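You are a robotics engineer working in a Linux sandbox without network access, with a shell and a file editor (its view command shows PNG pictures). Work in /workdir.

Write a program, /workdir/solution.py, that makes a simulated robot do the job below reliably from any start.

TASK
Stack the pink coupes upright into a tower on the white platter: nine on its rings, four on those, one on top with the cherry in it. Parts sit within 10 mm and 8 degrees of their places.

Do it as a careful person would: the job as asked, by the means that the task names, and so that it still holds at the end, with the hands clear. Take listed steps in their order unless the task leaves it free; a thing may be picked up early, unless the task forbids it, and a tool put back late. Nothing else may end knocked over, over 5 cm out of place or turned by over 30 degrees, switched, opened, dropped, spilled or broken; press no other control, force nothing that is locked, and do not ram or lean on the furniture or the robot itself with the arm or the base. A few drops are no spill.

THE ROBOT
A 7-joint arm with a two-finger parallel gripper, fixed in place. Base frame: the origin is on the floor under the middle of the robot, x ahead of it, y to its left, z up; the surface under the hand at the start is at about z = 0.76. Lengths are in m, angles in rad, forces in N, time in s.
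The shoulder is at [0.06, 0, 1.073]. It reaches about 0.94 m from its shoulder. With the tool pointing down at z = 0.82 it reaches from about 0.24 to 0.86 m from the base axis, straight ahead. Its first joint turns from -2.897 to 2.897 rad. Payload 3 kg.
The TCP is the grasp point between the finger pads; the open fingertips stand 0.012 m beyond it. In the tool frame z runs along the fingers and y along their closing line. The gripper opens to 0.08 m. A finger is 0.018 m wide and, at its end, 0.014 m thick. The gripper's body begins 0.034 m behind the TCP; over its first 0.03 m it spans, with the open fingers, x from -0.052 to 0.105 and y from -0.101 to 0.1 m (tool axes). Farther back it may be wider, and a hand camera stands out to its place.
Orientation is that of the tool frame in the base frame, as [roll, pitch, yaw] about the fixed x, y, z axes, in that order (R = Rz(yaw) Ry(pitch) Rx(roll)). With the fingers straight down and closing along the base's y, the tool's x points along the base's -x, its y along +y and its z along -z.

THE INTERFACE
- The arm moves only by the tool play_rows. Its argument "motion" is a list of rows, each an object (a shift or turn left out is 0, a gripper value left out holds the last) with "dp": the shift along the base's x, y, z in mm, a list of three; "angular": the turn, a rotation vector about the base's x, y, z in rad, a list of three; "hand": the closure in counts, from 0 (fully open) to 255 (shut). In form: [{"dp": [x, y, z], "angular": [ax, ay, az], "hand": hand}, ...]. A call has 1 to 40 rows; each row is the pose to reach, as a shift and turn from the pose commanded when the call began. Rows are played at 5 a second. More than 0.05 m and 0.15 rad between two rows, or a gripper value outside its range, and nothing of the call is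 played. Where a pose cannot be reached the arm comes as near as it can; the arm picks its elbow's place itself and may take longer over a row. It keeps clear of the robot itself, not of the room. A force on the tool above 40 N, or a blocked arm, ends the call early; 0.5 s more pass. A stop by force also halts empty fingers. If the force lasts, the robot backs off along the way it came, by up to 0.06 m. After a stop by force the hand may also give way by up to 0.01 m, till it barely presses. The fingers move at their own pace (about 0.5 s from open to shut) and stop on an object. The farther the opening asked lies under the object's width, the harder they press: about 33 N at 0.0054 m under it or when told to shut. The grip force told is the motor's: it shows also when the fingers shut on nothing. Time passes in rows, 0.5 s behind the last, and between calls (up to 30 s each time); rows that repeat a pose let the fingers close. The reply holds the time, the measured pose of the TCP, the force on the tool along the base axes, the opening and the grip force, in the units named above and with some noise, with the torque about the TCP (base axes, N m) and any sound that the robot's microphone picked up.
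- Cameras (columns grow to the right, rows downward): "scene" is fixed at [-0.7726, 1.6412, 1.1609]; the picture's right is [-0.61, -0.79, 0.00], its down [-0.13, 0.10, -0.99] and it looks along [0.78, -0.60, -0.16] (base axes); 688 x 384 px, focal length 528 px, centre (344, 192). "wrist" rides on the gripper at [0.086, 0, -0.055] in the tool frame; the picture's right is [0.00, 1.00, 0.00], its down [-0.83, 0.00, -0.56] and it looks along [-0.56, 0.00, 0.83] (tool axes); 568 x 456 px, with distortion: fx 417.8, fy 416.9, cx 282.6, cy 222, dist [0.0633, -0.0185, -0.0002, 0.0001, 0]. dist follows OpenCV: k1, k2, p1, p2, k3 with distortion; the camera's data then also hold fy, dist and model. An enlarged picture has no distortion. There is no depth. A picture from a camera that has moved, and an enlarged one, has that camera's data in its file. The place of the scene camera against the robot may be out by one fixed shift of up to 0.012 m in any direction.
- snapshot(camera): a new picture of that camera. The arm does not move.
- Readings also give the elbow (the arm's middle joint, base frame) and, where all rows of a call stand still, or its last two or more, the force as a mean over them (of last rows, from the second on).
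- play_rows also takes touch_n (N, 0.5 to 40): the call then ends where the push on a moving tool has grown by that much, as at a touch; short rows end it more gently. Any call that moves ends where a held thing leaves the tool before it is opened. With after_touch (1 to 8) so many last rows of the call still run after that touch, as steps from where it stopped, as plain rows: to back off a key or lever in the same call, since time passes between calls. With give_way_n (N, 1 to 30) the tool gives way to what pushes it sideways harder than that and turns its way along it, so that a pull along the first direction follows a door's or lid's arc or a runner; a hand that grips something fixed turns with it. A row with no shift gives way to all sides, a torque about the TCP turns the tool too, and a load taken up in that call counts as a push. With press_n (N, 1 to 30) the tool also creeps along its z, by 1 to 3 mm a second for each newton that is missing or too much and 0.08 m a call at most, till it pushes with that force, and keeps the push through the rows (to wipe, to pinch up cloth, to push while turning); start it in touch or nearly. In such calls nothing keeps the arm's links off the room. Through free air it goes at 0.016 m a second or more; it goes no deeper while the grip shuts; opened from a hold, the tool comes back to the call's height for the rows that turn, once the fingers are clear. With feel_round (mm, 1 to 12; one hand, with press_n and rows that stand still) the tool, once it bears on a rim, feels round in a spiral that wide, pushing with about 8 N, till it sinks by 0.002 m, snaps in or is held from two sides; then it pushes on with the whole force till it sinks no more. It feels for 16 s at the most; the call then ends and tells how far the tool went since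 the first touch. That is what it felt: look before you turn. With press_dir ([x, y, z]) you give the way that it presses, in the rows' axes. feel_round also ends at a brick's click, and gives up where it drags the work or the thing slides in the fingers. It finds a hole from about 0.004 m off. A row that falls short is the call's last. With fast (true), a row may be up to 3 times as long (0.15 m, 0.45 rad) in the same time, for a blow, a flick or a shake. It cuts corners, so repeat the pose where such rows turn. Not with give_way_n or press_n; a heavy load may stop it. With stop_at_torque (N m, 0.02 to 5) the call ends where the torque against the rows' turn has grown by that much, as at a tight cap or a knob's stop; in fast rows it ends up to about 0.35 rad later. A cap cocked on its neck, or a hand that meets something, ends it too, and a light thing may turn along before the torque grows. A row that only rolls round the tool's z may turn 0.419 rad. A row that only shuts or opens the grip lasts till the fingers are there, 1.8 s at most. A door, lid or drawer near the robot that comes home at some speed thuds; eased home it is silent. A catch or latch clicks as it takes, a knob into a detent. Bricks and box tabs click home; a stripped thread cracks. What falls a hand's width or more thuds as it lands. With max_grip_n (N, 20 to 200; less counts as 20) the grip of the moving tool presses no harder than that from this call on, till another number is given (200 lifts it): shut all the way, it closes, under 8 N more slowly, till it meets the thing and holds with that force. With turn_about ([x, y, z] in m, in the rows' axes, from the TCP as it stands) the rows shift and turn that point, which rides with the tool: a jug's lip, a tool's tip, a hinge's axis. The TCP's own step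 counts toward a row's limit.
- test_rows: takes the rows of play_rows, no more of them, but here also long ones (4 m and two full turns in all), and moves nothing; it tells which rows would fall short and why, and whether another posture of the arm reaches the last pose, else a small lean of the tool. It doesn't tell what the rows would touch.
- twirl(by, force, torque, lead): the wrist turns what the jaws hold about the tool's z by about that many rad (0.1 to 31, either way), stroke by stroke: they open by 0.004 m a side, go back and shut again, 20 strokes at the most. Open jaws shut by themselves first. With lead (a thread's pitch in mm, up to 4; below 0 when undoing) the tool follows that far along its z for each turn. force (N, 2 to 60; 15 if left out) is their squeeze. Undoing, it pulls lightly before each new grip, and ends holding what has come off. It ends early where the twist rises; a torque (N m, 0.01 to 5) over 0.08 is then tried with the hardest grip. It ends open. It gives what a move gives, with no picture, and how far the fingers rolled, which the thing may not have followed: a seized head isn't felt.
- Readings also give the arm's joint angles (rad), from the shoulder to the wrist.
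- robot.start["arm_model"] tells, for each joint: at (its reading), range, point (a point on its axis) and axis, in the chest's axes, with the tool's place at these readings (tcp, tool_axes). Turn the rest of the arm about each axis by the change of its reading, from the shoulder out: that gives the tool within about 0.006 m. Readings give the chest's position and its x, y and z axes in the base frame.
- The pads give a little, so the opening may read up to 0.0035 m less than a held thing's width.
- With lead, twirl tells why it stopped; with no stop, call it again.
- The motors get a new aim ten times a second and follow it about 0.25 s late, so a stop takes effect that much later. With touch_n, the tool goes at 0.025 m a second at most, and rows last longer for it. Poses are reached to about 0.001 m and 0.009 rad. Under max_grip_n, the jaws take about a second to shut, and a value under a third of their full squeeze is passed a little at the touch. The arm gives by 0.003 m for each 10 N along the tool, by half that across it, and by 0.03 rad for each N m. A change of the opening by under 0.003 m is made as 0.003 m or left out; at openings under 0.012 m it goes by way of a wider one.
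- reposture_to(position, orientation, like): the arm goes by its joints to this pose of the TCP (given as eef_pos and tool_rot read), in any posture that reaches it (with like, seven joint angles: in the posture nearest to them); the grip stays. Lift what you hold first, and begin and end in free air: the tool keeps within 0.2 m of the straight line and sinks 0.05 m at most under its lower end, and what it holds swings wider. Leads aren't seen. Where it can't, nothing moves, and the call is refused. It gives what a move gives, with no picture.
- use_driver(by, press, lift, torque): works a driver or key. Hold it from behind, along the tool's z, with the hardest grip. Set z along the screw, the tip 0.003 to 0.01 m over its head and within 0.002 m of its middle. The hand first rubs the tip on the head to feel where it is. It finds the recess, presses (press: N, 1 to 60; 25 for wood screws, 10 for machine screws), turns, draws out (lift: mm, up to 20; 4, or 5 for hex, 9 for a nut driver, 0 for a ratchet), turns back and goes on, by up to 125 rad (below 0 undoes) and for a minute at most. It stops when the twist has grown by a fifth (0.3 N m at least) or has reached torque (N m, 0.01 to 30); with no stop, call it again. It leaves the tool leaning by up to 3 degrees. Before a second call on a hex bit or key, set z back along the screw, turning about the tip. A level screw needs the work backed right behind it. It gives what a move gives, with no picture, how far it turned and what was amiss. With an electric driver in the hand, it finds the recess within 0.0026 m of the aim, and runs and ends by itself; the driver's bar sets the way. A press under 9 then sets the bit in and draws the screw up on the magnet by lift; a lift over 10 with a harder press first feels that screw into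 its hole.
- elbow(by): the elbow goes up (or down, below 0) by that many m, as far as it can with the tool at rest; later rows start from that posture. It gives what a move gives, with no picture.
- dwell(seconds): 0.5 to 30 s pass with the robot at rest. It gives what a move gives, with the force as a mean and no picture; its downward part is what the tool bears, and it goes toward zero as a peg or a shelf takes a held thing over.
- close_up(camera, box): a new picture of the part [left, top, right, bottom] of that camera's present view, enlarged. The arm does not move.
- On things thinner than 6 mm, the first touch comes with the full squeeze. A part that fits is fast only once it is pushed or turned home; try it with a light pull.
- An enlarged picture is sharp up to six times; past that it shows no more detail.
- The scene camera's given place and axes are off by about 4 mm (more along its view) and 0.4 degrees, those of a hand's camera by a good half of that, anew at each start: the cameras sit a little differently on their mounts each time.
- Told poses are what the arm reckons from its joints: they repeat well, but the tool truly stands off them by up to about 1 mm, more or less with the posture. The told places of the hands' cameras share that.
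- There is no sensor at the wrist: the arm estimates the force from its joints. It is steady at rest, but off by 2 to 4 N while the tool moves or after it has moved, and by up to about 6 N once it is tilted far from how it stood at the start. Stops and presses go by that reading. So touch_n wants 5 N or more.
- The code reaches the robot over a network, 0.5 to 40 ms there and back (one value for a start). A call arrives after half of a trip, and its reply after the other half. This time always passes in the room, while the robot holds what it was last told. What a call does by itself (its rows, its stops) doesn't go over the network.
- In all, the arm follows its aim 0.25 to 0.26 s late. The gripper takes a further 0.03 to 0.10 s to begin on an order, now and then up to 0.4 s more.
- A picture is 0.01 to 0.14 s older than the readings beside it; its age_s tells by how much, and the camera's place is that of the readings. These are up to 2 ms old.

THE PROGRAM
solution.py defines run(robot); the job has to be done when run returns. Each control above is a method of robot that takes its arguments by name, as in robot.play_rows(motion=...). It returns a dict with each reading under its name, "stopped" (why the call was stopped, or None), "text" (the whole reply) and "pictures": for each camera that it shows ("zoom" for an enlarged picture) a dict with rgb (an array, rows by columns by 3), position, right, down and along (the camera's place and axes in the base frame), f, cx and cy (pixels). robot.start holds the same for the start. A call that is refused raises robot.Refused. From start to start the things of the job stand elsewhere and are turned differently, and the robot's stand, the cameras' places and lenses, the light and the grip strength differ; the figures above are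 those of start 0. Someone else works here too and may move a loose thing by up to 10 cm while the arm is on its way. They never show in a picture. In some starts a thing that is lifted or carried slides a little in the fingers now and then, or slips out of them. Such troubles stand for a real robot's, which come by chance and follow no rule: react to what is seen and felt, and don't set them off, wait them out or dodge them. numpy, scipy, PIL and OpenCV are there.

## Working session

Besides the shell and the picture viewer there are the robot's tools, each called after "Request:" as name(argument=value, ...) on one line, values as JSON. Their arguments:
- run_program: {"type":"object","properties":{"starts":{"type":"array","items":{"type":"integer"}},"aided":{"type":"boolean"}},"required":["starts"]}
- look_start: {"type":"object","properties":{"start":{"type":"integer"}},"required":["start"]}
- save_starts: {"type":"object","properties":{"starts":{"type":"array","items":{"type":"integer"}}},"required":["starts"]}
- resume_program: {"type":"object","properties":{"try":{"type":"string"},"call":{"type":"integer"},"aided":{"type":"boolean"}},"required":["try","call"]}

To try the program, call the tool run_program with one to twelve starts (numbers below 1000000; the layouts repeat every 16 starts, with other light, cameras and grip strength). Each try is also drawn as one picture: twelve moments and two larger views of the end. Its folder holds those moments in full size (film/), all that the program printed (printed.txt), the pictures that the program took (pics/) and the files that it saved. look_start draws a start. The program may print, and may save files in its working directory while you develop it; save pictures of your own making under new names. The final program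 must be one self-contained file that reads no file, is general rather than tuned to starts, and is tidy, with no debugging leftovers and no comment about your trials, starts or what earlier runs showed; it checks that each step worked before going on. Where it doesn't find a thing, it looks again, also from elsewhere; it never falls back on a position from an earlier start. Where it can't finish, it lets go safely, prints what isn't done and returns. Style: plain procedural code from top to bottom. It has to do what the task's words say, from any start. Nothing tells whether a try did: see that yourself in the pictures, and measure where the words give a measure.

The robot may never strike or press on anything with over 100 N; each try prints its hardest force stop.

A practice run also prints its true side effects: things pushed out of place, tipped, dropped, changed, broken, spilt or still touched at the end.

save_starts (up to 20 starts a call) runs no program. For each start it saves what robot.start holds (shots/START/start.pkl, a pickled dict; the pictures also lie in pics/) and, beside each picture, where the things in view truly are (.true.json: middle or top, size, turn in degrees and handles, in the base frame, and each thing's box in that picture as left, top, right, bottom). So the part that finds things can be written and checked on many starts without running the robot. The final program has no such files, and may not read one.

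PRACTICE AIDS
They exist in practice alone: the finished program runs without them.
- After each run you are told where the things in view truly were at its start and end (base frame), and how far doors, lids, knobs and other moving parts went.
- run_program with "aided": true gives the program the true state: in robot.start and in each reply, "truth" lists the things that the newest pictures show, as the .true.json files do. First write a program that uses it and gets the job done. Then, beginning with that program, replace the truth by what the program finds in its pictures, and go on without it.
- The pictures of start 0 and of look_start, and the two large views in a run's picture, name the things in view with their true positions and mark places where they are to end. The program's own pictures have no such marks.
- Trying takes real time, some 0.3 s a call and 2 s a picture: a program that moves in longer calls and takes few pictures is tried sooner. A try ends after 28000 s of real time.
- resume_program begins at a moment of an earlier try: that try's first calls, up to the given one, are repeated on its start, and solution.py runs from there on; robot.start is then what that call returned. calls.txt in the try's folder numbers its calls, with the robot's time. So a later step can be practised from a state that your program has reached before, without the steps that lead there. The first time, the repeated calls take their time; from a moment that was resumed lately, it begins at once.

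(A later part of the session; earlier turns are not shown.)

Request:
run_program(starts=[0,1,2,3,4,6,13,14], aided=true)

```text
start 0: the program crashed; ended at 338 s after 237 calls; force stops 0; side effects: none; picture: runs/005_start0/film.png
truly, at the start (base frame, m): white platter middle [0.432, 0.55, 0.767], turned -44.0 degrees; pink coupe glass middle [0.001, 0.771, 0.807], turned -45.0 degrees; pink coupe glass middle [0.062, 0.709, 0.807], turned -45.0 degrees; pink coupe glass middle [0.124, 0.646, 0.807], turned -45.0 degrees; pink coupe glass middle [0.197, 0.588, 0.807], turned 160.0 degrees; pink coupe glass middle [0.133, 0.798, 0.807], turned -79.0 degrees; pink coupe glass middle [0.193, 0.714, 0.807], turned -45.0 degrees; pink coupe glass middle [0.269, 0.657, 0.807], turned 148.0 degrees; pink coupe glass middle [0.533, 0.24, 0.807], turned -46.0 degrees; pink coupe glass middle [0.594, 0.176, 0.807], turned -46.0 degrees; pink coupe glass middle [0.654, 0.112, 0.807], turned -46.0 degrees; pink coupe glass middle [0.542, 0.37, 0.807], turned -46.0 degrees; pink coupe glass middle [0.603, 0.306, 0.807], turned -46.0 degrees; pink coupe glass middle [0.663, 0.242, 0.807], turned -46.0 degrees; pink coupe glass middle [0.724, 0.178, 0.807], turned -46.0 degrees; cocktail cherry middle [0.493, 0.292, 0.775], turned 50.0 degrees
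truly, at the end (base frame, m): white platter middle [0.432, 0.55, 0.767], turned -44.0 degrees; pink coupe glass middle [0.432, 0.504, 0.892], turned -48.0 degrees; pink coupe glass middle [0.48, 0.551, 0.892], turned -44.0 degrees; pink coupe glass middle [0.479, 0.504, 0.807], turned -39.0 degrees; pink coupe glass middle [0.385, 0.596, 0.807], turned 164.0 degrees; pink coupe glass middle [0.432, 0.55, 0.976], turned -73.0 degrees; pink coupe glass middle [0.386, 0.548, 0.892], turned -34.0 degrees; pink coupe glass middle [0.431, 0.596, 0.892], turned 152.0 degrees; pink coupe glass middle [0.431, 0.643, 0.807], turned 43.0 degrees; pink coupe glass middle [0.478, 0.597, 0.807], turned 41.0 degrees; pink coupe glass middle [0.525, 0.552, 0.807], turned 34.0 degrees; pink coupe glass middle [0.432, 0.55, 0.807], turned 42.0 degrees; pink coupe glass middle [0.34, 0.548, 0.807], turned 7.0 degrees; pink coupe glass middle [0.386, 0.503, 0.807], turned 43.0 degrees; pink coupe glass middle [0.433, 0.456, 0.807], turned 29.0 degrees; screw cap middle [0.586, 0.691, 1.127], turned 135.0 degrees
0.41, 0.67, -0.96]  
open t 315.7 p [0.4326, 0.5046, 0.9261] err [ 0.   0.  -0.9] F [0.8, 3.2, -0.4] w 0.0723 0.0 q [1.28, 0.39, -0.38, 2.01, 0.41, 0.67, -0.96]  
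away t 317.7 p [0.4334, 0.4727, 1.023] err [ 0.1 -0.6 -0. ] F [0.1, 2.4, -1.1] w 0.0723 0.1 q [1.29, 0.16, -0.43, 2.05, 0.25, 0.83, -0.87]  
glass 13 [0.133 0.798 0.849] 0.0 0.06 lean 10.0 slack 0.03975234601280997 0.1551063703965878
hover t 321.4 p [0.1332, 0.7979, 0.8987] err [ 0.2 -0.1 -0.3] F [0.7, 0.6, -1.4] w 0.0801 0.0 q [1.63, 0.94, -0.24, 1.14, 0.24, 0.91, -0.11]  
down t 324.4 p [0.1329, 0.7995, 0.8422] err [-0.2  0.3  0.1] F [-0.2, 0.6, 0.5] w 0.0801 0.1 q [1.64, 1.04, -0.25, 1.11, 0.28, 0.85, -0.12]  
grip t 325.9 p [0.1328, 0.7995, 0.8422] err [-0.1  0.   0. ] F [-0.3, 0.7, 0.6] w 0.0595 20.0 q [1.64, 1.04, -0.25, 1.11, 0.28, 0.85, -0.12]  
   STATE gripped [  0.  -1. -35.] tilt 0
lift t 328.0 p [0.1334, 0.7998, 0.9472] err [0.3 0.6 0.1] F [-0.1, 4.4, -1.3] w 0.0595 19.8 q [1.63, 0.89, -0.25, 1.1, 0.23, 1.0, -0.1]  
   STATE lifted [  1.  -1. -35.] tilt 0
carry t 331.8 p [0.4318, 0.5503, 1.0303] err [-0.2 -0.9  0.2] F [0.0, 3.5, -2.5] w 0.0595 19.5 q [1.3, 0.33, -0.38, 1.79, 0.29, 0.91, -0.81]  
   STATE over [  0.  -1. -35.] tilt 0
lower t 333.1 p [0.4323, 0.5517, 1.0455] err [0.3 0.5 0.4] F [1.1, 2.0, -2.6] w 0.0595 20.1 q [1.3, 0.32, -0.38, 1.77, 0.27, 0.94, -0.8]  
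   STATE near [  1.  -1. -35.] tilt 0
set t 335.6 p [0.4314, 0.5517, 1.0109] err [-0.6  0.5  0.8] F [0.7, 0.8, 2.4] w 0.0595 19.3 q [1.32, 0.36, -0.4, 1.8, 0.32, 0.88, -0.82] stopped in row 9: the force on the tool changed by as much as was asked; the commanded pose now lies on the row's line, as far along as the tool got 
open t 336.5 p [0.4314, 0.5517, 1.0109] err [0. 0. 0.] F [0.9, 1.0, 2.0] w 0.0715 0.1 q [1.32, 0.36, -0.4, 1.8, 0.32, 0.88, -0.82]  
away t 338.4 p [0.4327, 0.5197, 1.107] err [ 0.2 -0.3  0. ] F [1.9, 1.9, -2.3] w 0.0715 0.1 q [1.31, 0.2, -0.42, 1.78, 0.22, 1.06, -0.78]  
Traceback (most recent call last):
  File "solution.py", line 54, in run
    try: job(robot)
         ~~~^^^^^^^
  File "solution.py", line 128, in job
    ch = np.array([t for t in T if 'cherry' in t['name']][0]['centre'])
                  ~~~~~~~~~~~~~~~~~~~~~~~~~~~~~~~~~~~~~~~^^^
IndexError: list index out of range

start 1: the program ran to its end; ended at 366 s after 247 calls; force stops 1, the hardest at 45 N; side effects: ch coupe is still touched; picture: runs/005_start1/film.png
truly, at the start (base frame, m): white platter middle [0.562, 0.124, 0.767], turned -91.0 degrees; pink coupe glass middle [0.391, 0.589, 0.807], turned -93.0 degrees; pink coupe glass middle [0.386, 0.501, 0.807], turned -93.0 degrees; pink coupe glass middle [0.381, 0.414, 0.807], turned -93.0 degrees; pink coupe glass middle [0.377, 0.326, 0.807], turned -93.0 degrees; pink coupe glass middle [0.496, 0.535, 0.807], turned 140.0 degrees; pink coupe glass middle [0.474, 0.443, 0.807], turned -17.0 degrees; pink coupe glass middle [0.472, 0.321, 0.807], turned -93.0 degrees; pink coupe glass middle [0.387, -0.156, 0.807], turned -90.0 degrees; pink coupe glass middle [0.387, -0.244, 0.807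], turned -90.0 degrees; pink coupe glass middle [0.387, -0.332, 0.807], turned -90.0 degrees; pink coupe glass middle [0.483, -0.068, 0.807], turned -90.0 degrees; pink coupe glass middle [0.483, -0.156, 0.807], turned -90.0 degrees; pink coupe glass middle [0.483, -0.244, 0.807], turned -90.0 degrees; pink coupe glass middle [0.483, -0.332, 0.807], turned -90.0 degrees; cocktail cherry middle [0.376, -0.046, 0.775], turned 18.0 degrees
truly, at the end (base frame, m): white platter middle [0.562, 0.124, 0.767], turned -91.0 degrees; pink coupe glass middle [0.529, 0.092, 0.892], turned -110.0 degrees; pink coupe glass middle [0.595, 0.091, 0.892], turned -106.0 degrees; pink coupe glass middle [0.496, 0.06, 0.807], turned -101.0 degrees; pink coupe glass middle [0.561, 0.125, 0.807], turned -95.0 degrees; pink coupe glass middle [0.562, 0.124, 1.053], turned 134.0 degrees; pink coupe glass middle [0.53, 0.157, 0.892], turned -20.0 degrees; pink coupe glass middle [0.497, 0.126, 0.807], turned -87.0 degrees; pink coupe glass middle [0.63, 0.189, 0.807], turned -27.0 degrees; pink coupe glass middle [0.629, 0.121, 0.807], turned -4.0 degrees; pink coupe glass middle [0.497, 0.191, 0.807], turned 0.0 degrees; pink coupe glass middle [0.564, 0.191, 0.807], turned -6.0 degrees; pink coupe glass middle [0.627, 0.057, 0.807], turned -5.0 degrees; pink coupe glass middle [0.562, 0.058, 0.807], turned -6.0 degrees; pink coupe glass middle [0.595, 0.156, 0.892], turned -8.0 degrees; cocktail cherry middle [0.562, 0.124, 1.077], turned 40.0 degrees
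8.3 q [0.95, 0.66, -0.07, 1.78, 0.08, 0.52, -0.06]  
   STATE gripped [ -1.  -1. -36.] tilt 0
lift t 334.9 p [0.4964, 0.5356, 0.9472] err [-0.4 -0.3  0.1] F [-0.7, -0.5, -0.1] w 0.0615 18.5 q [0.99, 0.48, -0.12, 1.78, 0.07, 0.71, -0.04]  
   STATE lifted [ -0.  -2. -35.] tilt 1
carry t 338.7 p [0.5629, 0.1248, 1.0295] err [ 0.  -0.  -0.6] F [-3.2, 0.2, -0.6] w 0.0615 18.6 q [0.58, -0.11, -0.36, 2.35, 0.08, 0.75, -0.6]  
   STATE over [ -1.  -1. -36.] tilt 0
lower t 340.1 p [0.5628, 0.1249, 1.0458] err [-0.1  0.1  0.7] F [-2.8, -0.7, -0.8] w 0.0615 18.1 q [0.58, -0.14, -0.35, 2.33, 0.06, 0.79, -0.58]  
   STATE near [ -1.  -1. -36.] tilt 1
set t 342.5 p [0.563, 0.1249, 1.0114] err [0.1 0.1 1.3] F [-1.2, -0.7, 1.9] w 0.0615 18.2 q [0.58, -0.08, -0.35, 2.37, 0.09, 0.7, -0.61]  
open t 343.4 p [0.5631, 0.1248, 1.0095] err [ 0.1 -0.1 -1.9] F [-1.2, -0.2, -1.4] w 0.0715 0.1 q [0.58, -0.08, -0.35, 2.37, 0.09, 0.7, -0.61]  
away t 345.4 p [0.5406, 0.1031, 1.1069] err [ 0.2 -0.1 -0.1] F [-3.0, 0.3, 1.4] w 0.0715 0.0 q [0.61, -0.3, -0.4, 2.31, -0.02, 0.95, -0.54]  
hover t 349.4 p [0.3757, -0.0457, 0.8455] err [-0.3  0.3  0.5] F [-2.4, 0.0, 1.0] w 0.0395 0.0 q [0.25, -0.14, -0.45, 2.97, -0.2, 0.3, 0.14]  
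down t 352.7 p [0.3762, -0.0463, 0.7844] err [ 0.2 -0.3  3.4] F [-1.0, -0.5, -0.2] w 0.0395 0.1 q [0.2, 0.18, -0.2, 2.91, 0.54, 0.06, -0.39] stopped in row 7: the force on the tool passed its limit at 45 N (the readings are from after the stop); the commanded pose is now the measured one 
grip t 354.1 p [0.3762, -0.0463, 0.7843] err [ 0.   0.  -0.1] F [-1.0, -0.2, 0.2] w 0.0245 0.0 q [0.21, 0.18, -0.2, 2.91, 0.55, 0.06, -0.39]  
grip t 355.0 p [0.3762, -0.0463, 0.7843] err [0. 0. 0.] F [-0.9, -0.3, 0.2] w 0.02 2.1 q [0.2, 0.18, -0.2, 2.91, 0.55, 0.06, -0.39]  
carry t 359.3 p [0.5624, 0.1246, 1.0664] err [ 0.4  0.6 -0.6] F [-1.5, -1.5, 0.7] w 0.02 1.7 q [0.51, -0.08, -0.26, 2.18, -0.02, 1.05, 0.02]  
set t 362.3 p [0.5619, 0.1233, 1.0206] err [-0.1 -0.7  5.6] F [-0.7, 1.0, 0.0] w 0.0198 1.3 q [0.5, -0.04, -0.26, 2.25, -0.02, 0.93, 0.01] stopped in row 12: the force on the tool changed by as much as was asked; the commanded pose now lies on the row's line, as far along as the tool got 
open t 364.2 p [0.5621, 0.1232, 1.0213] err [ 0.2 -0.1  0.7] F [-0.8, 0.9, 0.2] w 0.022 0.0 q [0.5, -0.04, -0.26, 2.25, -0.02, 0.93, 0.01]  
away t 365.8 p [0.5622, 0.1239, 1.0972] err [ 0.2 -0.1  0.2] F [-2.2, -0.2, -0.2] w 0.0222 0.1 q [0.5, -0.11, -0.25, 2.13, -0.04, 1.12, 0.03]

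start 2: the program ran to its end; ended at 368 s after 244 calls; force stops 0; side effects: ch coupe is still touched; picture: runs/005_start2/film.png
truly, at the start (base frame, m): white platter middle [0.425, 0.541, 0.767], turned -40.0 degrees; pink coupe glass middle [-0.004, 0.763, 0.807], turned -45.0 degrees; pink coupe glass middle [0.121, 0.753, 0.807], turned 133.0 degrees; pink coupe glass middle [0.121, 0.639, 0.807], turned -45.0 degrees; pink coupe glass middle [0.183, 0.576, 0.807], turned -45.0 degrees; pink coupe glass middle [0.079, 0.839, 0.807], turned 136.0 degrees; pink coupe glass middle [0.189, 0.706, 0.807], turned -45.0 degrees; pink coupe glass middle [0.251, 0.644, 0.807], turned -45.0 degrees; pink coupe glass middle [0.525, 0.234, 0.807], turned -45.0 degrees; pink coupe glass middle [0.588, 0.172, 0.807], turned -45.0 degrees; pink coupe glass middle [0.65, 0.11, 0.807], turned -45.0 degrees; pink coupe glass middle [0.531, 0.364, 0.807], turned -45.0 degrees; pink coupe glass middle [0.593, 0.302, 0.807], turned -45.0 degrees; pink coupe glass middle [0.655, 0.24, 0.807], turned -45.0 degrees; pink coupe glass middle [0.718, 0.177, 0.807], turned -45.0 degrees; cocktail cherry middle [0.476, 0.313, 0.775], turned 55.0 degrees
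truly, at the end (base frame, m): white platter middle [0.425, 0.541, 0.767], turned -40.0 degrees; pink coupe glass middle [0.43, 0.494, 0.892], turned -45.0 degrees; pink coupe glass middle [0.379, 0.537, 0.892], turned 143.0 degrees; pink coupe glass middle [0.384, 0.491, 0.807], turned -35.0 degrees; pink coupe glass middle [0.373, 0.584, 0.807], turned -33.0 degrees; pink coupe glass middle [0.425, 0.54, 1.056], turned 143.0 degrees; pink coupe glass middle [0.472, 0.546, 0.892], turned -54.0 degrees; pink coupe glass middle [0.434, 0.448, 0.807], turned -38.0 degrees; pink coupe glass middle [0.418, 0.634, 0.807], turned 44.0 degrees; pink coupe glass middle [0.469, 0.591, 0.807], turned 47.0 degrees; pink coupe glass middle [0.426, 0.541, 0.807], turned 39.0 degrees; pink coupe glass middle [0.518, 0.548, 0.807], turned 47.0 degrees; pink coupe glass middle [0.332, 0.534, 0.807], turned 45.0 degrees; pink coupe glass middle [0.476, 0.499, 0.807], turned 43.0 degrees; pink coupe glass middle [0.421, 0.588, 0.892], turned 35.0 degrees; cocktail cherry middle [0.425, 0.54, 1.08], turned 74.0 degrees
]  
grip t 334.6 p [0.0795, 0.8419, 0.8429] err [0.1 0.1 0.1] F [0.3, 1.2, 0.7] w 0.0601 17.1 q [1.42, 1.12, 0.22, 1.02, -0.28, 0.68, 0.12]  
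   STATE gripped [  1.  -3. -36.] tilt 0
lift t 336.8 p [0.0792, 0.8412, 0.9472] err [ 0.1 -0.2 -0.2] F [-0.1, 1.9, -1.4] w 0.0601 17.5 q [1.4, 0.96, 0.24, 1.04, -0.26, 0.82, 0.11]  
   STATE lifted [  1.  -3. -36.] tilt 0
carry t 341.0 p [0.425, 0.5435, 1.0304] err [ 0.2  0.1 -0. ] F [1.2, 1.9, -1.2] w 0.0601 17.6 q [0.58, 0.26, 0.39, 1.95, 0.2, 0.7, -0.86]  
   STATE over [  1.  -3. -35.] tilt 0
lower t 342.4 p [0.4249, 0.5434, 1.0455] err [0.1 0.  0.1] F [1.0, 1.5, -2.7] w 0.0601 17.2 q [0.57, 0.24, 0.39, 1.93, 0.21, 0.73, -0.86]  
   STATE near [  1.  -3. -36.] tilt 0
set t 344.8 p [0.4245, 0.5432, 1.012] err [-0.3 -0.2  1.6] F [-1.1, 2.2, 2.6] w 0.0601 18.2 q [0.58, 0.28, 0.39, 1.97, 0.2, 0.65, -0.86]  
open t 345.9 p [0.4245, 0.5432, 1.0098] err [ 0.   0.  -2.2] F [-0.4, 1.8, -0.1] w 0.072 0.1 q [0.58, 0.28, 0.39, 1.97, 0.2, 0.65, -0.86]  
away t 347.8 p [0.4275, 0.5108, 1.1075] err [-0.1 -0.3  0.5] F [-0.4, 1.8, -0.9] w 0.072 0.1 q [0.52, 0.1, 0.39, 1.94, 0.26, 0.87, -0.9]  
hover t 352.0 p [0.4764, 0.3134, 0.8446] err [ 0.4  0.4 -0.4] F [-0.4, 1.1, -1.6] w 0.0394 0.0 q [0.46, 0.32, 0.18, 2.33, -0.12, 0.5, 0.08]  
down t 355.3 p [0.4754, 0.3132, 0.7812] err [-0.6  0.2  0.2] F [-0.7, 1.4, -1.0] w 0.0394 0.1 q [0.49, 0.48, 0.13, 2.3, -0.18, 0.37, 0.13]  
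grip t 356.9 p [0.4754, 0.3133, 0.7813] err [0.  0.1 0.1] F [-0.7, 1.3, -1.0] w 0.0244 0.1 q [0.49, 0.48, 0.13, 2.3, -0.18, 0.37, 0.13]  
grip t 357.9 p [0.4755, 0.3133, 0.7813] err [0.1 0.  0. ] F [-0.6, 1.4, -1.0] w 0.019 7.2 q [0.49, 0.48, 0.13, 2.3, -0.18, 0.37, 0.13] stopped in row 2: the held thing left the tool; the commanded pose is now the measured one 
carry t 361.9 p [0.4251, 0.5414, 1.0668] err [ 0.1  0.4 -0.2] F [-0.4, 1.6, -0.8] w 0.019 7.2 q [0.64, 0.35, 0.39, 1.64, -0.14, 1.19, 0.09]  
set t 365.0 p [0.4244, 0.5408, 1.0179] err [-0.6 -0.2  2.9] F [-0.1, 1.9, -0.2] w 0.0189 7.1 q [0.64, 0.39, 0.38, 1.71, -0.16, 1.08, 0.1] stopped in row 12: the force on the tool changed by as much as was asked; the commanded pose now lies on the row's line, as far along as the tool got 
open t 366.1 p [0.4244, 0.5408, 1.0177] err [ 0.   0.  -0.2] F [-0.3, 2.3, -0.3] w 0.0222 0.0 q [0.64, 0.39, 0.38, 1.71, -0.16, 1.08, 0.1]  
away t 367.6 p [0.4246, 0.5406, 1.0971] err [-0.4 -0.4  0.1] F [-0.1, 0.3, -2.2] w 0.0224 0.1 q [0.64, 0.33, 0.4, 1.59, -0.13, 1.25, 0.08]

start 3: the program ran to its end; ended at 366 s after 247 calls; force stops 0; side effects: ch coupe is still touched; picture: runs/005_start3/film.png
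truly, at the start (base frame, m): white platter middle [0.51, 0.561, 0.767], turned -41.0 degrees; pink coupe glass middle [0.069, 0.768, 0.807], turned -45.0 degrees; pink coupe glass middle [0.132, 0.706, 0.807], turned -45.0 degrees; pink coupe glass middle [0.195, 0.644, 0.807], turned -45.0 degrees; pink coupe glass middle [0.257, 0.582, 0.807], turned -45.0 degrees; pink coupe glass middle [0.147, 0.833, 0.807], turned -65.0 degrees; pink coupe glass middle [0.262, 0.712, 0.807], turned -45.0 degrees; pink coupe glass middle [0.325, 0.65, 0.807], turned -45.0 degrees; pink coupe glass middle [0.598, 0.236, 0.807], turned -44.0 degrees; pink coupe glass middle [0.662, 0.176, 0.807], turned -44.0 degrees; pink coupe glass middle [0.726, 0.115, 0.807], turned -44.0 degrees; pink coupe glass middle [0.581, 0.358, 0.807], turned -6.0 degrees; pink coupe glass middle [0.665, 0.306, 0.807], turned -44.0 degrees; pink coupe glass middle [0.728, 0.245, 0.807], turned -44.0 degrees; pink coupe glass middle [0.792, 0.184, 0.807], turned -44.0 degrees; cocktail cherry middle [0.535, 0.297, 0.776], turned -44.0 degrees
truly, at the end (base frame, m): white platter middle [0.51, 0.561, 0.767], turned -41.0 degrees; pink coupe glass middle [0.514, 0.515, 0.892], turned -40.0 degrees; pink coupe glass middle [0.517, 0.467, 0.807], turned -35.0 degrees; pink coupe glass middle [0.51, 0.561, 0.807], turned -39.0 degrees; pink coupe glass middle [0.553, 0.611, 0.807], turned -37.0 degrees; pink coupe glass middle [0.51, 0.561, 1.054], turned -55.0 degrees; pink coupe glass middle [0.556, 0.564, 0.892], turned -25.0 degrees; pink coupe glass middle [0.467, 0.512, 0.807], turned -39.0 degrees; pink coupe glass middle [0.504, 0.654, 0.807], turned -1.0 degrees; pink coupe glass middle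 [0.461, 0.604, 0.807], turned 45.0 degrees; pink coupe glass middle [0.417, 0.554, 0.807], turned 41.0 degrees; pink coupe glass middle [0.603, 0.567, 0.807], turned 59.0 degrees; pink coupe glass middle [0.561, 0.517, 0.807], turned 43.0 degrees; pink coupe glass middle [0.508, 0.608, 0.892], turned 45.0 degrees; pink coupe glass middle [0.463, 0.557, 0.892], turned 36.0 degrees; cocktail cherry middle [0.51, 0.561, 1.078], turned -25.0 degrees
r [ 0.2  0.2 -0.4] F [-2.6, 0.3, 2.6] w 0.0799 0.1 q [1.44, 1.1, 0.04, 1.04, -0.06, 0.66, 0.02]  
grip t 333.5 p [0.1474, 0.8354, 0.8422] err [ 0.  -0.2  0.2] F [-1.2, 0.4, 2.1] w 0.0615 19.9 q [1.44, 1.1, 0.04, 1.04, -0.06, 0.66, 0.02]  
   STATE gripped [ -0.  -2. -35.] tilt 0
lift t 335.9 p [0.1474, 0.8354, 0.9479] err [0.2 0.  0.5] F [-1.3, -0.4, -0.2] w 0.0615 19.5 q [1.46, 0.93, 0.02, 1.07, -0.02, 0.79, 0.01]  
   STATE lifted [ -0.  -1. -35.] tilt 1
carry t 339.9 p [0.5099, 0.5633, 1.0303] err [ 0.1 -0.1 -0.1] F [-0.1, 0.8, 0.0] w 0.0615 19.7 q [0.77, 0.44, 0.1, 1.64, 0.27, 0.82, -0.94]  
   STATE over [  0.  -2. -35.] tilt 0
lower t 341.2 p [0.5099, 0.5636, 1.045] err [ 0.1  0.2 -0.4] F [-1.8, 0.7, 1.3] w 0.0615 19.6 q [0.77, 0.44, 0.1, 1.61, 0.27, 0.87, -0.94]  
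   STATE near [  0.  -2. -35.] tilt 0
set t 343.4 p [0.5097, 0.5635, 1.0112] err [-0.1  0.1  0.8] F [-1.2, 1.8, 3.1] w 0.0615 19.7 q [0.77, 0.47, 0.11, 1.66, 0.28, 0.79, -0.96]  
open t 344.5 p [0.5096, 0.5635, 1.0112] err [-0.1  0.   0. ] F [-1.2, 1.7, 2.8] w 0.0714 0.1 q [0.77, 0.47, 0.11, 1.66, 0.28, 0.79, -0.96]  
away t 346.4 p [0.5122, 0.5303, 1.1065] err [ 0.1 -0.8 -0.5] F [0.8, 0.7, -0.8] w 0.0714 0.1 q [0.72, 0.31, 0.11, 1.64, 0.27, 0.96, -0.95]  
hover t 350.8 p [0.5347, 0.2979, 0.8458] err [-0.3  0.9 -0.2] F [0.0, 0.4, 3.5] w 0.0391 0.0 q [0.68, 0.4, -0.12, 2.18, 0.09, 0.57, -0.06]  
down t 354.1 p [0.5352, 0.2963, 0.7823] err [ 0.2 -0.7  0.3] F [-0.2, 0.4, 2.8] w 0.0391 0.1 q [0.66, 0.54, -0.09, 2.16, 0.11, 0.44, -0.08]  
grip t 355.2 p [0.5352, 0.2963, 0.7824] err [0.  0.  0.1] F [-0.1, 0.4, 2.8] w 0.0241 0.0 q [0.66, 0.54, -0.09, 2.16, 0.11, 0.44, -0.08]  
grip t 356.2 p [0.5352, 0.2963, 0.7824] err [0. 0. 0.] F [-0.4, 0.0, 3.0] w 0.0201 2.7 q [0.66, 0.54, -0.09, 2.16, 0.11, 0.44, -0.08]  
carry t 360.3 p [0.5097, 0.5618, 1.0668] err [-0.3  0.8 -0.2] F [-0.3, 0.1, -0.7] w 0.0201 3.0 q [0.89, 0.57, 0.01, 1.27, 0.0, 1.31, 0.0]  
set t 363.3 p [0.5103, 0.5607, 1.0194] err [ 0.3 -0.3  4.4] F [0.9, 1.0, 2.4] w 0.0201 2.7 q [0.88, 0.59, 0.01, 1.36, -0.0, 1.2, 0.0] stopped in row 12: the force on the tool changed by as much as was asked; the commanded pose now lies on the row's line, as far along as the tool got 
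open t 364.6 p [0.5104, 0.5607, 1.0193] err [ 0.1  0.  -0.1] F [1.1, 1.0, 2.4] w 0.0221 0.1 q [0.88, 0.59, 0.01, 1.36, -0.0, 1.2, 0.0]  
away t 366.1 p [0.5098, 0.561, 1.0971] err [-0.2  0.   0.1] F [0.5, 0.4, 1.7] w 0.0221 0.0 q [0.88, 0.56, 0.02, 1.2, -0.01, 1.38, 0.0]

start 4: the program ran to its end; ended at 368 s after 250 calls; force stops 0; side effects: ch coupe is still touched; picture: runs/005_start4/film.png
truly, at the start (base frame, m): white platter middle [0.559, -0.304, 0.767], turned -135.0 degrees; pink coupe glass middle [0.764, 0.142, 0.807], turned -138.0 degrees; pink coupe glass middle [0.698, 0.083, 0.807], turned -138.0 degrees; pink coupe glass middle [0.633, 0.024, 0.807], turned -138.0 degrees; pink coupe glass middle [0.567, -0.034, 0.807], turned -138.0 degrees; pink coupe glass middle [0.819, 0.062, 0.807], turned 169.0 degrees; pink coupe glass middle [0.696, -0.047, 0.807], turned -138.0 degrees; pink coupe glass middle [0.631, -0.106, 0.807], turned -138.0 degrees; pink coupe glass middle [0.234, -0.384, 0.807], turned -135.0 degrees; pink coupe glass middle [0.172, -0.446, 0.807], turned -135.0 degrees; pink coupe glass middle [0.11, -0.508, 0.807], turned -135.0 degrees; pink coupe glass middle [0.342, -0.366, 0.807], turned 158.0 degrees; pink coupe glass middle [0.302, -0.452, 0.807], turned -135.0 degrees; pink coupe glass middle [0.24, -0.514, 0.807], turned -135.0 degrees; pink coupe glass middle [0.177, -0.576, 0.807], turned -135.0 degrees; cocktail cherry middle [0.296, -0.322, 0.776], turned -135.0 degrees
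truly, at the end (base frame, m): white platter middle [0.559, -0.304, 0.767], turned -135.0 degrees; pink coupe glass middle [0.514, -0.305, 0.892], turned -144.0 degrees; pink coupe glass middle [0.56, -0.257, 0.892], turned -146.0 degrees; pink coupe glass middle [0.512, -0.256, 0.807], turned -141.0 degrees; pink coupe glass middle [0.558, -0.397, 0.807], turned -135.0 degrees; pink coupe glass middle [0.56, -0.305, 1.054], turned 165.0 degrees; pink coupe glass middle [0.56, -0.35, 0.892], turned -134.0 degrees; pink coupe glass middle [0.467, -0.304, 0.807], turned -133.0 degrees; pink coupe glass middle [0.652, -0.304, 0.807], turned -49.0 degrees; pink coupe glass middle [0.607, -0.35, 0.807], turned -49.0 degrees; pink coupe glass middle [0.56, -0.304, 0.807], turned -50.0 degrees; pink coupe glass middle [0.607, -0.257, 0.807], turned -140.0 degrees; pink coupe glass middle [0.558, -0.21, 0.807], turned -48.0 degrees; pink coupe glass middle [0.514, -0.351, 0.807], turned -49.0 degrees; pink coupe glass middle [0.607, -0.305, 0.892], turned -57.0 degrees; cocktail cherry middle [0.561, -0.303, 1.078], turned -112.0 degrees
.0, -0.3, -0.6] w 0.0801 0.1 q [-0.29, 0.94, 0.49, 1.38, -0.55, 0.77, 0.28]  
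grip t 331.9 p [0.8196, 0.0619, 0.8419] err [-0.1 -0.7 -0.1] F [-0.1, -0.5, 0.1] w 0.0594 16.8 q [-0.29, 0.94, 0.49, 1.39, -0.55, 0.77, 0.28]  
   STATE gripped [ -1.   0. -35.] tilt 0
lift t 334.3 p [0.8201, 0.0625, 0.9473] err [-0.1  0.4  0.2] F [-0.1, 0.4, -2.3] w 0.0594 16.5 q [-0.33, 0.79, 0.57, 1.38, -0.5, 0.93, 0.25]  
   STATE lifted [ -1.  -1. -34.] tilt 1
carry t 338.2 p [0.56, -0.3041, 1.0296] err [-0.2 -0.1 -0.5] F [-0.8, -0.5, -0.8] w 0.0594 17.0 q [-1.1, 0.09, 0.54, 2.12, 0.06, 0.78, -0.6]  
   STATE over [  0.   0. -35.] tilt 1
lower t 339.6 p [0.5608, -0.304, 1.0457] err [0.6 0.  0.6] F [-1.1, 0.0, -3.0] w 0.0594 16.6 q [-1.1, 0.08, 0.54, 2.09, 0.07, 0.83, -0.61]  
   STATE near [ -1.   0. -35.] tilt 1
set t 341.9 p [0.5605, -0.3041, 1.0104] err [ 0.3 -0.1  0.3] F [-0.5, -0.7, 0.0] w 0.0594 17.2 q [-1.08, 0.13, 0.53, 2.13, 0.04, 0.75, -0.59]  
open t 343.2 p [0.5607, -0.3042, 1.0096] err [ 0.2 -0.1 -0.8] F [-0.8, 0.0, 0.0] w 0.0715 0.1 q [-1.08, 0.13, 0.53, 2.14, 0.04, 0.75, -0.59]  
away t 345.1 p [0.5283, -0.3035, 1.1074] err [-0.7  0.5  0.4] F [-2.0, 0.2, -2.2] w 0.0715 0.0 q [-1.1, -0.08, 0.48, 2.09, 0.16, 0.98, -0.69]  
hover t 349.0 p [0.2962, -0.3223, 0.8462] err [ 0.2 -0.3  0.2] F [-0.5, -1.4, -1.0] w 0.0394 0.2 q [-1.46, 0.06, 0.51, 2.73, -0.08, 0.35, 0.06]  
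down t 352.3 p [0.2962, -0.322, 0.7821] err [0.2 0.  0.1] F [0.1, -1.5, -0.4] w 0.0394 0.1 q [-1.35, 0.3, 0.31, 2.67, -0.48, 0.2, 0.35]  
grip t 353.5 p [0.2962, -0.322, 0.7821] err [0. 0. 0.] F [0.1, -1.6, -0.4] w 0.0253 0.0 q [-1.35, 0.3, 0.31, 2.67, -0.48, 0.2, 0.35]  
grip t 354.6 p [0.2962, -0.322, 0.7821] err [0. 0. 0.] F [0.1, -1.7, -0.3] w 0.02 2.5 q [-1.35, 0.3, 0.31, 2.67, -0.48, 0.2, 0.35]  
carry t 358.7 p [0.5588, -0.3044, 1.0666] err [-0.2 -0.4 -0.4] F [-0.6, -1.1, -0.5] w 0.02 1.9 q [-1.31, 0.16, 0.8, 1.94, -0.13, 1.09, 0.08]  
set t 361.6 p [0.5591, -0.3045, 1.0202] err [ 0.1 -0.5  5.2] F [0.4, -0.5, -0.6] w 0.02 1.9 q [-1.33, 0.23, 0.83, 2.0, -0.2, 0.99, 0.13] stopped in row 12: the force on the tool changed by as much as was asked; the commanded pose now lies on the row's line, as far along as the tool got 
open t 366.7 p [0.5592, -0.3045, 1.0209] err [0.1 0.  0.7] F [-0.8, -0.9, -1.0] w 0.022 0.1 q [-1.33, 0.23, 0.83, 2.0, -0.2, 0.99, 0.13]  
away t 368.2 p [0.5591, -0.3047, 1.0971] err [ 0.1 -0.7  0.1] F [0.2, 0.0, -1.1] w 0.022 0.1 q [-1.34, 0.13, 0.83, 1.89, -0.1, 1.16, 0.07]

start 6: the program ran to its end; ended at 380 s after 253 calls; force stops 0; side effects: ch coupe is still touched; picture: runs/005_start6/film.png
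truly, at the start (base frame, m): white platter middle [0.339, 0.453, 0.767], turned -45.0 degrees; pink coupe glass middle [-0.108, 0.658, 0.807], turned -48.0 degrees; pink coupe glass middle [-0.066, 0.582, 0.807], turned -153.0 degrees; pink coupe glass middle [0.01, 0.528, 0.807], turned -48.0 degrees; pink coupe glass middle [0.07, 0.463, 0.807], turned -48.0 degrees; pink coupe glass middle [-0.041, 0.703, 0.807], turned 48.0 degrees; pink coupe glass middle [0.066, 0.6, 0.807], turned 91.0 degrees; pink coupe glass middle [0.141, 0.528, 0.807], turned -48.0 degrees; pink coupe glass middle [0.423, 0.13, 0.807], turned -47.0 degrees; pink coupe glass middle [0.483, 0.066, 0.807], turned -47.0 degrees; pink coupe glass middle [0.543, 0.002, 0.807], turned -47.0 degrees; pink coupe glass middle [0.432, 0.26, 0.807], turned -47.0 degrees; pink coupe glass middle [0.493, 0.196, 0.807], turned -47.0 degrees; pink coupe glass middle [0.553, 0.132, 0.807], turned -47.0 degrees; pink coupe glass middle [0.613, 0.068, 0.807], turned -47.0 degrees; cocktail cherry middle [0.344, 0.2, 0.775], turned -53.0 degrees
truly, at the end (base frame, m): white platter middle [0.339, 0.453, 0.767], turned -45.0 degrees; pink coupe glass middle [0.338, 0.406, 0.892], turned -32.0 degrees; pink coupe glass middle [0.292, 0.452, 0.892], turned -168.0 degrees; pink coupe glass middle [0.293, 0.406, 0.807], turned -52.0 degrees; pink coupe glass middle [0.431, 0.453, 0.807], turned -46.0 degrees; pink coupe glass middle [0.338, 0.451, 1.056], turned 40.0 degrees; pink coupe glass middle [0.385, 0.453, 0.892], turned 92.0 degrees; pink coupe glass middle [0.339, 0.36, 0.807], turned -39.0 degrees; pink coupe glass middle [0.34, 0.546, 0.807], turned 44.0 degrees; pink coupe glass middle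 [0.387, 0.499, 0.807], turned 40.0 degrees; pink coupe glass middle [0.247, 0.454, 0.807], turned 44.0 degrees; pink coupe glass middle [0.292, 0.5, 0.807], turned 38.0 degrees; pink coupe glass middle [0.338, 0.452, 0.807], turned 44.0 degrees; pink coupe glass middle [0.386, 0.407, 0.807], turned 43.0 degrees; pink coupe glass middle [0.34, 0.5, 0.892], turned 36.0 degrees; cocktail cherry middle [0.342, 0.455, 1.08], turned -29.0 degrees
 F [-2.0, 0.6, 1.1] w 0.0605 18.3 q [1.4, 0.75, 0.35, 1.68, -0.41, 0.61, 0.25]  
   STATE gripped [ -1.  -1. -35.] tilt 1
lift t 344.7 p [-0.0416, 0.7043, 0.9472] err [-0.4  0.1  0.1] F [-0.7, 0.4, -0.9] w 0.0605 18.0 q [1.34, 0.58, 0.44, 1.67, -0.33, 0.78, 0.2]  
   STATE lifted [ -0.  -1. -35.] tilt 1
carry t 348.6 p [0.3395, 0.4539, 1.0299] err [ 0.5 -0.3 -0.2] F [0.5, 2.1, -0.1] w 0.0605 18.0 q [0.73, -0.06, 0.26, 2.3, 0.17, 0.77, -0.69]  
   STATE over [ -2.  -1. -35.] tilt 1
lower t 350.0 p [0.3387, 0.4544, 1.0451] err [-0.3  0.2 -0. ] F [0.5, 1.5, -1.3] w 0.0605 17.8 q [0.73, -0.09, 0.26, 2.28, 0.16, 0.8, -0.67]  
   STATE near [ -1.  -1. -35.] tilt 1
set t 352.3 p [0.3394, 0.4541, 1.0111] err [ 0.4 -0.1  1. ] F [1.4, 0.5, -1.6] w 0.0605 17.8 q [0.73, -0.04, 0.27, 2.32, 0.15, 0.71, -0.67] stopped in row 8: the force on the tool changed by as much as was asked; the commanded pose now lies on the row's line, as far along as the tool got 
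open t 353.4 p [0.3394, 0.4541, 1.0111] err [0. 0. 0.] F [1.4, 0.6, -1.9] w 0.0724 0.0 q [0.73, -0.04, 0.27, 2.32, 0.15, 0.71, -0.67]  
away t 355.4 p [0.3392, 0.4228, 1.1071] err [ 0.2 -0.2  0.1] F [0.0, 0.0, -1.1] w 0.0724 0.2 q [0.71, -0.23, 0.23, 2.26, 0.19, 0.97, -0.73]  
hover t 359.6 p [0.3435, 0.2001, 0.8454] err [-0.5  0.1  0.4] F [1.3, 2.0, -1.4] w 0.0392 0.0 q [0.37, -0.06, 0.26, 2.89, 0.05, 0.31, -0.03]  
down t 362.9 p [0.3443, 0.2001, 0.7843] err [0.3 0.1 3.3] F [-1.3, 1.0, -0.3] w 0.0392 0.1 q [0.42, 0.2, 0.12, 2.85, -0.24, 0.1, 0.17] stopped in row 7: the force on the tool changed by as much as was asked; the commanded pose now lies on the row's line, as far along as the tool got 
grip t 364.1 p [0.3442, 0.2002, 0.7843] err [-0.1  0.1  0. ] F [-1.2, 0.7, -0.2] w 0.0245 0.1 q [0.43, 0.2, 0.12, 2.85, -0.24, 0.1, 0.17]  
grip t 365.2 p [0.3442, 0.2003, 0.7845] err [0.  0.1 0.2] F [-1.1, 1.1, -0.3] w 0.0191 5.0 q [0.43, 0.2, 0.12, 2.85, -0.24, 0.1, 0.17]  
carry t 369.4 p [0.3391, 0.4529, 1.0667] err [ 0.1 -0.1 -0.3] F [-0.4, -1.2, -0.6] w 0.0191 5.0 q [0.5, -0.05, 0.51, 2.13, 0.03, 1.05, -0.02]  
set t 372.4 p [0.3393, 0.453, 1.017] err [0.3 0.  2. ] F [-0.7, -1.5, 2.3] w 0.0187 4.3 q [0.51, 0.02, 0.52, 2.2, -0.01, 0.92, 0.01]  
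open t 378.1 p [0.3394, 0.4536, 1.0162] err [ 0.1  0.6 -0.8] F [0.0, -0.4, 1.9] w 0.0216 0.0 q [0.51, 0.02, 0.52, 2.2, -0.01, 0.93, 0.01]  
away t 379.9 p [0.3386, 0.4521, 1.096] err [-0.4 -0.9 -1. ] F [0.3, -0.5, -3.9] w 0.0216 0.1 q [0.5, -0.08, 0.51, 2.08, 0.04, 1.13, -0.03]

start 13: the program ran to its end; ended at 362 s after 253 calls; force stops 0; side effects: ch coupe is still touched; picture: runs/005_start13/film.png
truly, at the start (base frame, m): white platter middle [0.303, 0.563, 0.767], turned -47.0 degrees; pink coupe glass middle [-0.104, 0.809, 0.807], turned -45.0 degrees; pink coupe glass middle [-0.041, 0.747, 0.807], turned -45.0 degrees; pink coupe glass middle [0.021, 0.685, 0.807], turned -45.0 degrees; pink coupe glass middle [0.084, 0.623, 0.807], turned -45.0 degrees; pink coupe glass middle [0.008, 0.838, 0.807], turned -178.0 degrees; pink coupe glass middle [0.089, 0.754, 0.807], turned -45.0 degrees; pink coupe glass middle [0.152, 0.692, 0.807], turned -45.0 degrees; pink coupe glass middle [0.412, 0.274, 0.807], turned -65.0 degrees; pink coupe glass middle [0.475, 0.197, 0.807], turned -45.0 degrees; pink coupe glass middle [0.537, 0.135, 0.807], turned -45.0 degrees; pink coupe glass middle [0.417, 0.389, 0.807], turned -45.0 degrees; pink coupe glass middle [0.479, 0.327, 0.807], turned -45.0 degrees; pink coupe glass middle [0.542, 0.265, 0.807], turned -45.0 degrees; pink coupe glass middle [0.605, 0.204, 0.807], turned -45.0 degrees; cocktail cherry middle [0.37, 0.333, 0.775], turned 10.0 degrees
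truly, at the end (base frame, m): white platter middle [0.303, 0.563, 0.767], turned -47.0 degrees; pink coupe glass middle [0.301, 0.515, 0.892], turned -58.0 degrees; pink coupe glass middle [0.35, 0.561, 0.892], turned -55.0 degrees; pink coupe glass middle [0.3, 0.47, 0.807], turned -45.0 degrees; pink coupe glass middle [0.255, 0.519, 0.807], turned -45.0 degrees; pink coupe glass middle [0.303, 0.563, 1.055], turned 177.0 degrees; pink coupe glass middle [0.256, 0.565, 0.892], turned -44.0 degrees; pink coupe glass middle [0.304, 0.609, 0.892], turned -44.0 degrees; pink coupe glass middle [0.306, 0.656, 0.807], turned 10.0 degrees; pink coupe glass middle [0.351, 0.609, 0.807], turned 38.0 degrees; pink coupe glass middle [0.258, 0.611, 0.807], turned 28.0 degrees; pink coupe glass middle [0.396, 0.559, 0.807], turned -44.0 degrees; pink coupe glass middle [0.303, 0.563, 0.807], turned 41.0 degrees; pink coupe glass middle [0.211, 0.566, 0.807], turned 40.0 degrees; pink coupe glass middle [0.349, 0.515, 0.807], turned 23.0 degrees; cocktail cherry middle [0.37, 0.332, 0.775], turned 10.0 degrees
-0.3 -0.3  0.1] F [0.5, 0.8, 0.7] w 0.0801 0.1 q [1.5, 1.12, 0.22, 1.03, -0.29, 0.66, 0.13]  
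grip t 330.9 p [0.0077, 0.8401, 0.8425] err [0.1 0.  0. ] F [0.7, 0.6, 0.7] w 0.0615 17.7 q [1.5, 1.12, 0.22, 1.03, -0.29, 0.66, 0.13]  
   STATE gripped [  0.  -2. -35.] tilt 0
lift t 333.0 p [0.0085, 0.8402, 0.9476] err [ 0.6 -0.2  0.2] F [0.4, 1.7, -1.3] w 0.0615 17.0 q [1.48, 0.96, 0.26, 1.04, -0.27, 0.82, 0.11]  
   STATE lifted [ -1.  -2. -36.] tilt 0
carry t 336.8 p [0.303, 0.566, 1.0303] err [-0.1  0.6 -0.1] F [-1.0, -0.1, -0.8] w 0.0615 17.7 q [0.82, 0.12, 0.34, 2.14, 0.17, 0.58, -0.52]  
   STATE over [  0.  -2. -35.] tilt 1
lower t 338.1 p [0.3025, 0.5649, 1.0453] err [-0.6 -0.5 -0.1] F [-0.3, 1.3, -0.5] w 0.0615 17.3 q [0.82, 0.1, 0.34, 2.13, 0.17, 0.61, -0.52]  
   STATE near [ -1.  -2. -35.] tilt 1
set t 340.3 p [0.3033, 0.5655, 1.0114] err [0.2 0.1 1. ] F [-2.0, 0.2, 2.5] w 0.0615 17.3 q [0.82, 0.15, 0.34, 2.16, 0.17, 0.52, -0.52]  
open t 341.2 p [0.3033, 0.5653, 1.01] err [ 0.  -0.2 -1.4] F [-0.7, -0.6, -0.9] w 0.0716 0.1 q [0.82, 0.15, 0.34, 2.17, 0.17, 0.51, -0.52]  
away t 343.1 p [0.3027, 0.5324, 1.1078] err [ 0.7 -0.6  0.8] F [-0.3, 0.5, 0.3] w 0.0716 0.1 q [0.78, -0.07, 0.34, 2.15, 0.24, 0.74, -0.57]  
hover t 346.9 p [0.3692, 0.3337, 0.8444] err [-0.8  0.7 -0.6] F [0.5, 1.8, -1.0] w 0.0398 0.0 q [0.61, 0.18, 0.2, 2.55, -0.09, 0.42, 0.06]  
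down t 350.1 p [0.3702, 0.3327, 0.7808] err [ 0.2 -0.3 -0.2] F [0.4, 0.8, 0.3] w 0.0398 0.1 q [0.65, 0.37, 0.13, 2.52, -0.18, 0.27, 0.13]  
grip t 351.5 p [0.3702, 0.3327, 0.7809] err [0.  0.  0.1] F [0.5, 0.7, 0.9] w 0.0238 0.1 q [0.65, 0.37, 0.13, 2.52, -0.18, 0.27, 0.14]  
grip t 353.0 p [0.3702, 0.3327, 0.7808] err [ 0.   0.  -0.1] F [0.5, 0.7, 0.9] w 0.0197 0.0 q [0.65, 0.37, 0.13, 2.52, -0.18, 0.27, 0.14]  
carry t 356.9 p [0.3032, 0.564, 1.0676] err [0.2 1.  0.6] F [-0.2, 0.4, 0.1] w 0.0197 0.0 q [0.76, 0.22, 0.44, 1.82, -0.1, 1.12, 0.07]  
set t 359.8 p [0.3033, 0.5631, 1.02] err [0.3 0.1 5. ] F [-1.0, 0.2, -1.0] w 0.0196 0.1 q [0.76, 0.26, 0.43, 1.89, -0.13, 1.02, 0.09] stopped in row 12: the force on the tool changed by as much as was asked; the commanded pose now lies on the row's line, as far along as the tool got 
open t 360.9 p [0.3033, 0.5631, 1.0197] err [ 0.   0.  -0.3] F [-0.9, 0.3, -0.9] w 0.0224 0.1 q [0.76, 0.26, 0.43, 1.89, -0.13, 1.02, 0.09]  
away t 362.5 p [0.3032, 0.5627, 1.0973] err [ 0.2 -0.3  0.3] F [-1.0, 0.9, -1.8] w 0.0226 0.0 q [0.75, 0.2, 0.44, 1.77, -0.09, 1.19, 0.06]

start 14: the program ran to its end; ended at 366 s after 250 calls; force stops 0; side effects: ch coupe is still touched; picture: runs/005_start14/film.png
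truly, at the start (base frame, m): white platter middle [0.342, 0.598, 0.767], turned -41.0 degrees; pink coupe glass middle [-0.085, 0.828, 0.807], turned -44.0 degrees; pink coupe glass middle [-0.021, 0.767, 0.807], turned -44.0 degrees; pink coupe glass middle [0.042, 0.706, 0.807], turned -44.0 degrees; pink coupe glass middle [0.106, 0.645, 0.807], turned -44.0 degrees; pink coupe glass middle [0.036, 0.83, 0.807], turned 49.0 degrees; pink coupe glass middle [0.109, 0.776, 0.807], turned -44.0 degrees; pink coupe glass middle [0.191, 0.712, 0.807], turned 160.0 degrees; pink coupe glass middle [0.474, 0.307, 0.807], turned 43.0 degrees; pink coupe glass middle [0.517, 0.243, 0.807], turned -45.0 degrees; pink coupe glass middle [0.579, 0.181, 0.807], turned -45.0 degrees; pink coupe glass middle [0.46, 0.435, 0.807], turned -45.0 degrees; pink coupe glass middle [0.522, 0.373, 0.807], turned -45.0 degrees; pink coupe glass middle [0.597, 0.317, 0.807], turned 130.0 degrees; pink coupe glass middle [0.647, 0.248, 0.807], turned -45.0 degrees; cocktail cherry middle [0.41, 0.372, 0.775], turned 45.0 degrees
truly, at the end (base frame, m): white platter middle [0.342, 0.598, 0.767], turned -41.0 degrees; pink coupe glass middle [0.342, 0.599, 1.057], turned -50.0 degrees; pink coupe glass middle [0.388, 0.603, 0.892], turned -40.0 degrees; pink coupe glass middle [0.349, 0.506, 0.807], turned -41.0 degrees; pink coupe glass middle [0.299, 0.55, 0.807], turned -36.0 degrees; pink coupe glass middle [0.345, 0.552, 0.892], turned 51.0 degrees; pink coupe glass middle [0.295, 0.595, 0.892], turned -41.0 degrees; pink coupe glass middle [0.338, 0.645, 0.892], turned 175.0 degrees; pink coupe glass middle [0.335, 0.691, 0.807], turned 55.0 degrees; pink coupe glass middle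 [0.385, 0.648, 0.807], turned 46.0 degrees; pink coupe glass middle [0.292, 0.642, 0.807], turned 30.0 degrees; pink coupe glass middle [0.435, 0.605, 0.807], turned -39.0 degrees; pink coupe glass middle [0.342, 0.6, 0.807], turned 30.0 degrees; pink coupe glass middle [0.248, 0.592, 0.807], turned -126.0 degrees; pink coupe glass middle [0.391, 0.555, 0.807], turned 19.0 degrees; cocktail cherry middle [0.342, 0.598, 1.081], turned 63.0 degrees
p [-0.084, 0.8304, 0.8427] err [0.4 0.  0.3] F [-2.2, -1.5, 0.7] w 0.08 0.1 q [1.84, 1.12, -0.16, 1.02, 0.21, 0.67, -0.1]  
grip t 329.1 p [-0.0841, 0.8298, 0.8419] err [-0.1 -0.6 -0.8] F [-2.1, -0.9, 0.0] w 0.0608 17.3 q [1.85, 1.12, -0.17, 1.02, 0.21, 0.67, -0.08]  
   STATE gripped [ -1.  -2. -34.] tilt 0
lift t 331.4 p [-0.0845, 0.8305, 0.9478] err [-0.1  0.1  0.4] F [-1.2, -0.7, -1.5] w 0.0608 16.5 q [1.84, 0.95, -0.17, 1.04, 0.18, 0.81, -0.08]  
   STATE lifted [ -1.  -2. -35.] tilt 0
carry t 335.5 p [0.3422, 0.6008, 1.0302] err [ 0.4  0.4 -0.2] F [-1.8, -0.8, 0.1] w 0.0608 16.1 q [1.41, 0.27, -0.32, 1.92, 0.4, 0.7, -0.81]  
   STATE over [ -1.  -2. -34.] tilt 0
lower t 336.8 p [0.3413, 0.6006, 1.0462] err [-0.5  0.2  0.8] F [-1.0, -0.7, 0.2] w 0.0608 16.6 q [1.4, 0.25, -0.32, 1.92, 0.39, 0.73, -0.8]  
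   STATE near [ -1.  -2. -34.] tilt 0
set t 339.2 p [0.3418, 0.6007, 1.0107] err [-0.   0.3  0.3] F [-1.0, -1.0, -0.5] w 0.0608 17.0 q [1.39, 0.29, -0.3, 1.95, 0.43, 0.65, -0.83]  
open t 340.1 p [0.3418, 0.6006, 1.0095] err [ 0.  -0.1 -1.2] F [-0.9, -1.3, 0.4] w 0.0718 0.0 q [1.39, 0.29, -0.29, 1.95, 0.43, 0.64, -0.84]  
away t 342.0 p [0.3443, 0.567, 1.1078] err [ 0.2 -1.1  0.8] F [-1.8, -0.6, 0.4] w 0.0718 0.1 q [1.37, 0.09, -0.31, 1.95, 0.3, 0.82, -0.75]  
hover t 345.9 p [0.4096, 0.3728, 0.8448] err [-0.4  0.8 -0.2] F [-2.1, 0.0, 0.5] w 0.0398 0.0 q [1.21, 0.32, -0.37, 2.35, 0.25, 0.51, -0.17]  
down t 349.2 p [0.4104, 0.3716, 0.7807] err [ 0.4 -0.4 -0.3] F [-0.8, -0.2, 2.5] w 0.0398 0.0 q [1.16, 0.48, -0.29, 2.32, 0.38, 0.37, -0.27]  
grip t 350.3 p [0.4102, 0.3719, 0.7808] err [-0.2  0.3  0.1] F [-0.6, -1.0, 0.9] w 0.0257 0.1 q [1.17, 0.48, -0.3, 2.32, 0.37, 0.38, -0.26]  
grip t 351.4 p [0.4102, 0.3719, 0.7808] err [0. 0. 0.] F [-0.3, -1.0, 0.9] w 0.0168 20.0 q [1.17, 0.48, -0.3, 2.32, 0.37, 0.38, -0.26] stopped in row 2: the held thing left the tool; the commanded pose is now the measured one 
carry t 355.3 p [0.3413, 0.5985, 1.0667] err [-0.7  0.5 -0.3] F [-2.4, -0.9, 0.3] w 0.0168 19.8 q [1.4, 0.37, -0.32, 1.6, 0.12, 1.19, -0.07]  
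set t 358.2 p [0.3422, 0.5977, 1.0155] err [ 0.2 -0.3  0.5] F [-1.6, -0.1, 0.5] w 0.0168 19.5 q [1.39, 0.4, -0.3, 1.68, 0.13, 1.08, -0.08]  
open t 363.9 p [0.3422, 0.5977, 1.0155] err [0. 0. 0.] F [-1.6, -0.3, 0.2] w 0.0215 0.1 q [1.39, 0.4, -0.3, 1.68, 0.13, 1.08, -0.08]  
away t 365.7 p [0.3429, 0.5974, 1.0967] err [ 0.9 -0.6 -0.3] F [-1.4, 0.0, 0.7] w 0.0215 0.2 q [1.37, 0.35, -0.29, 1.54, 0.1, 1.26, -0.06]
```

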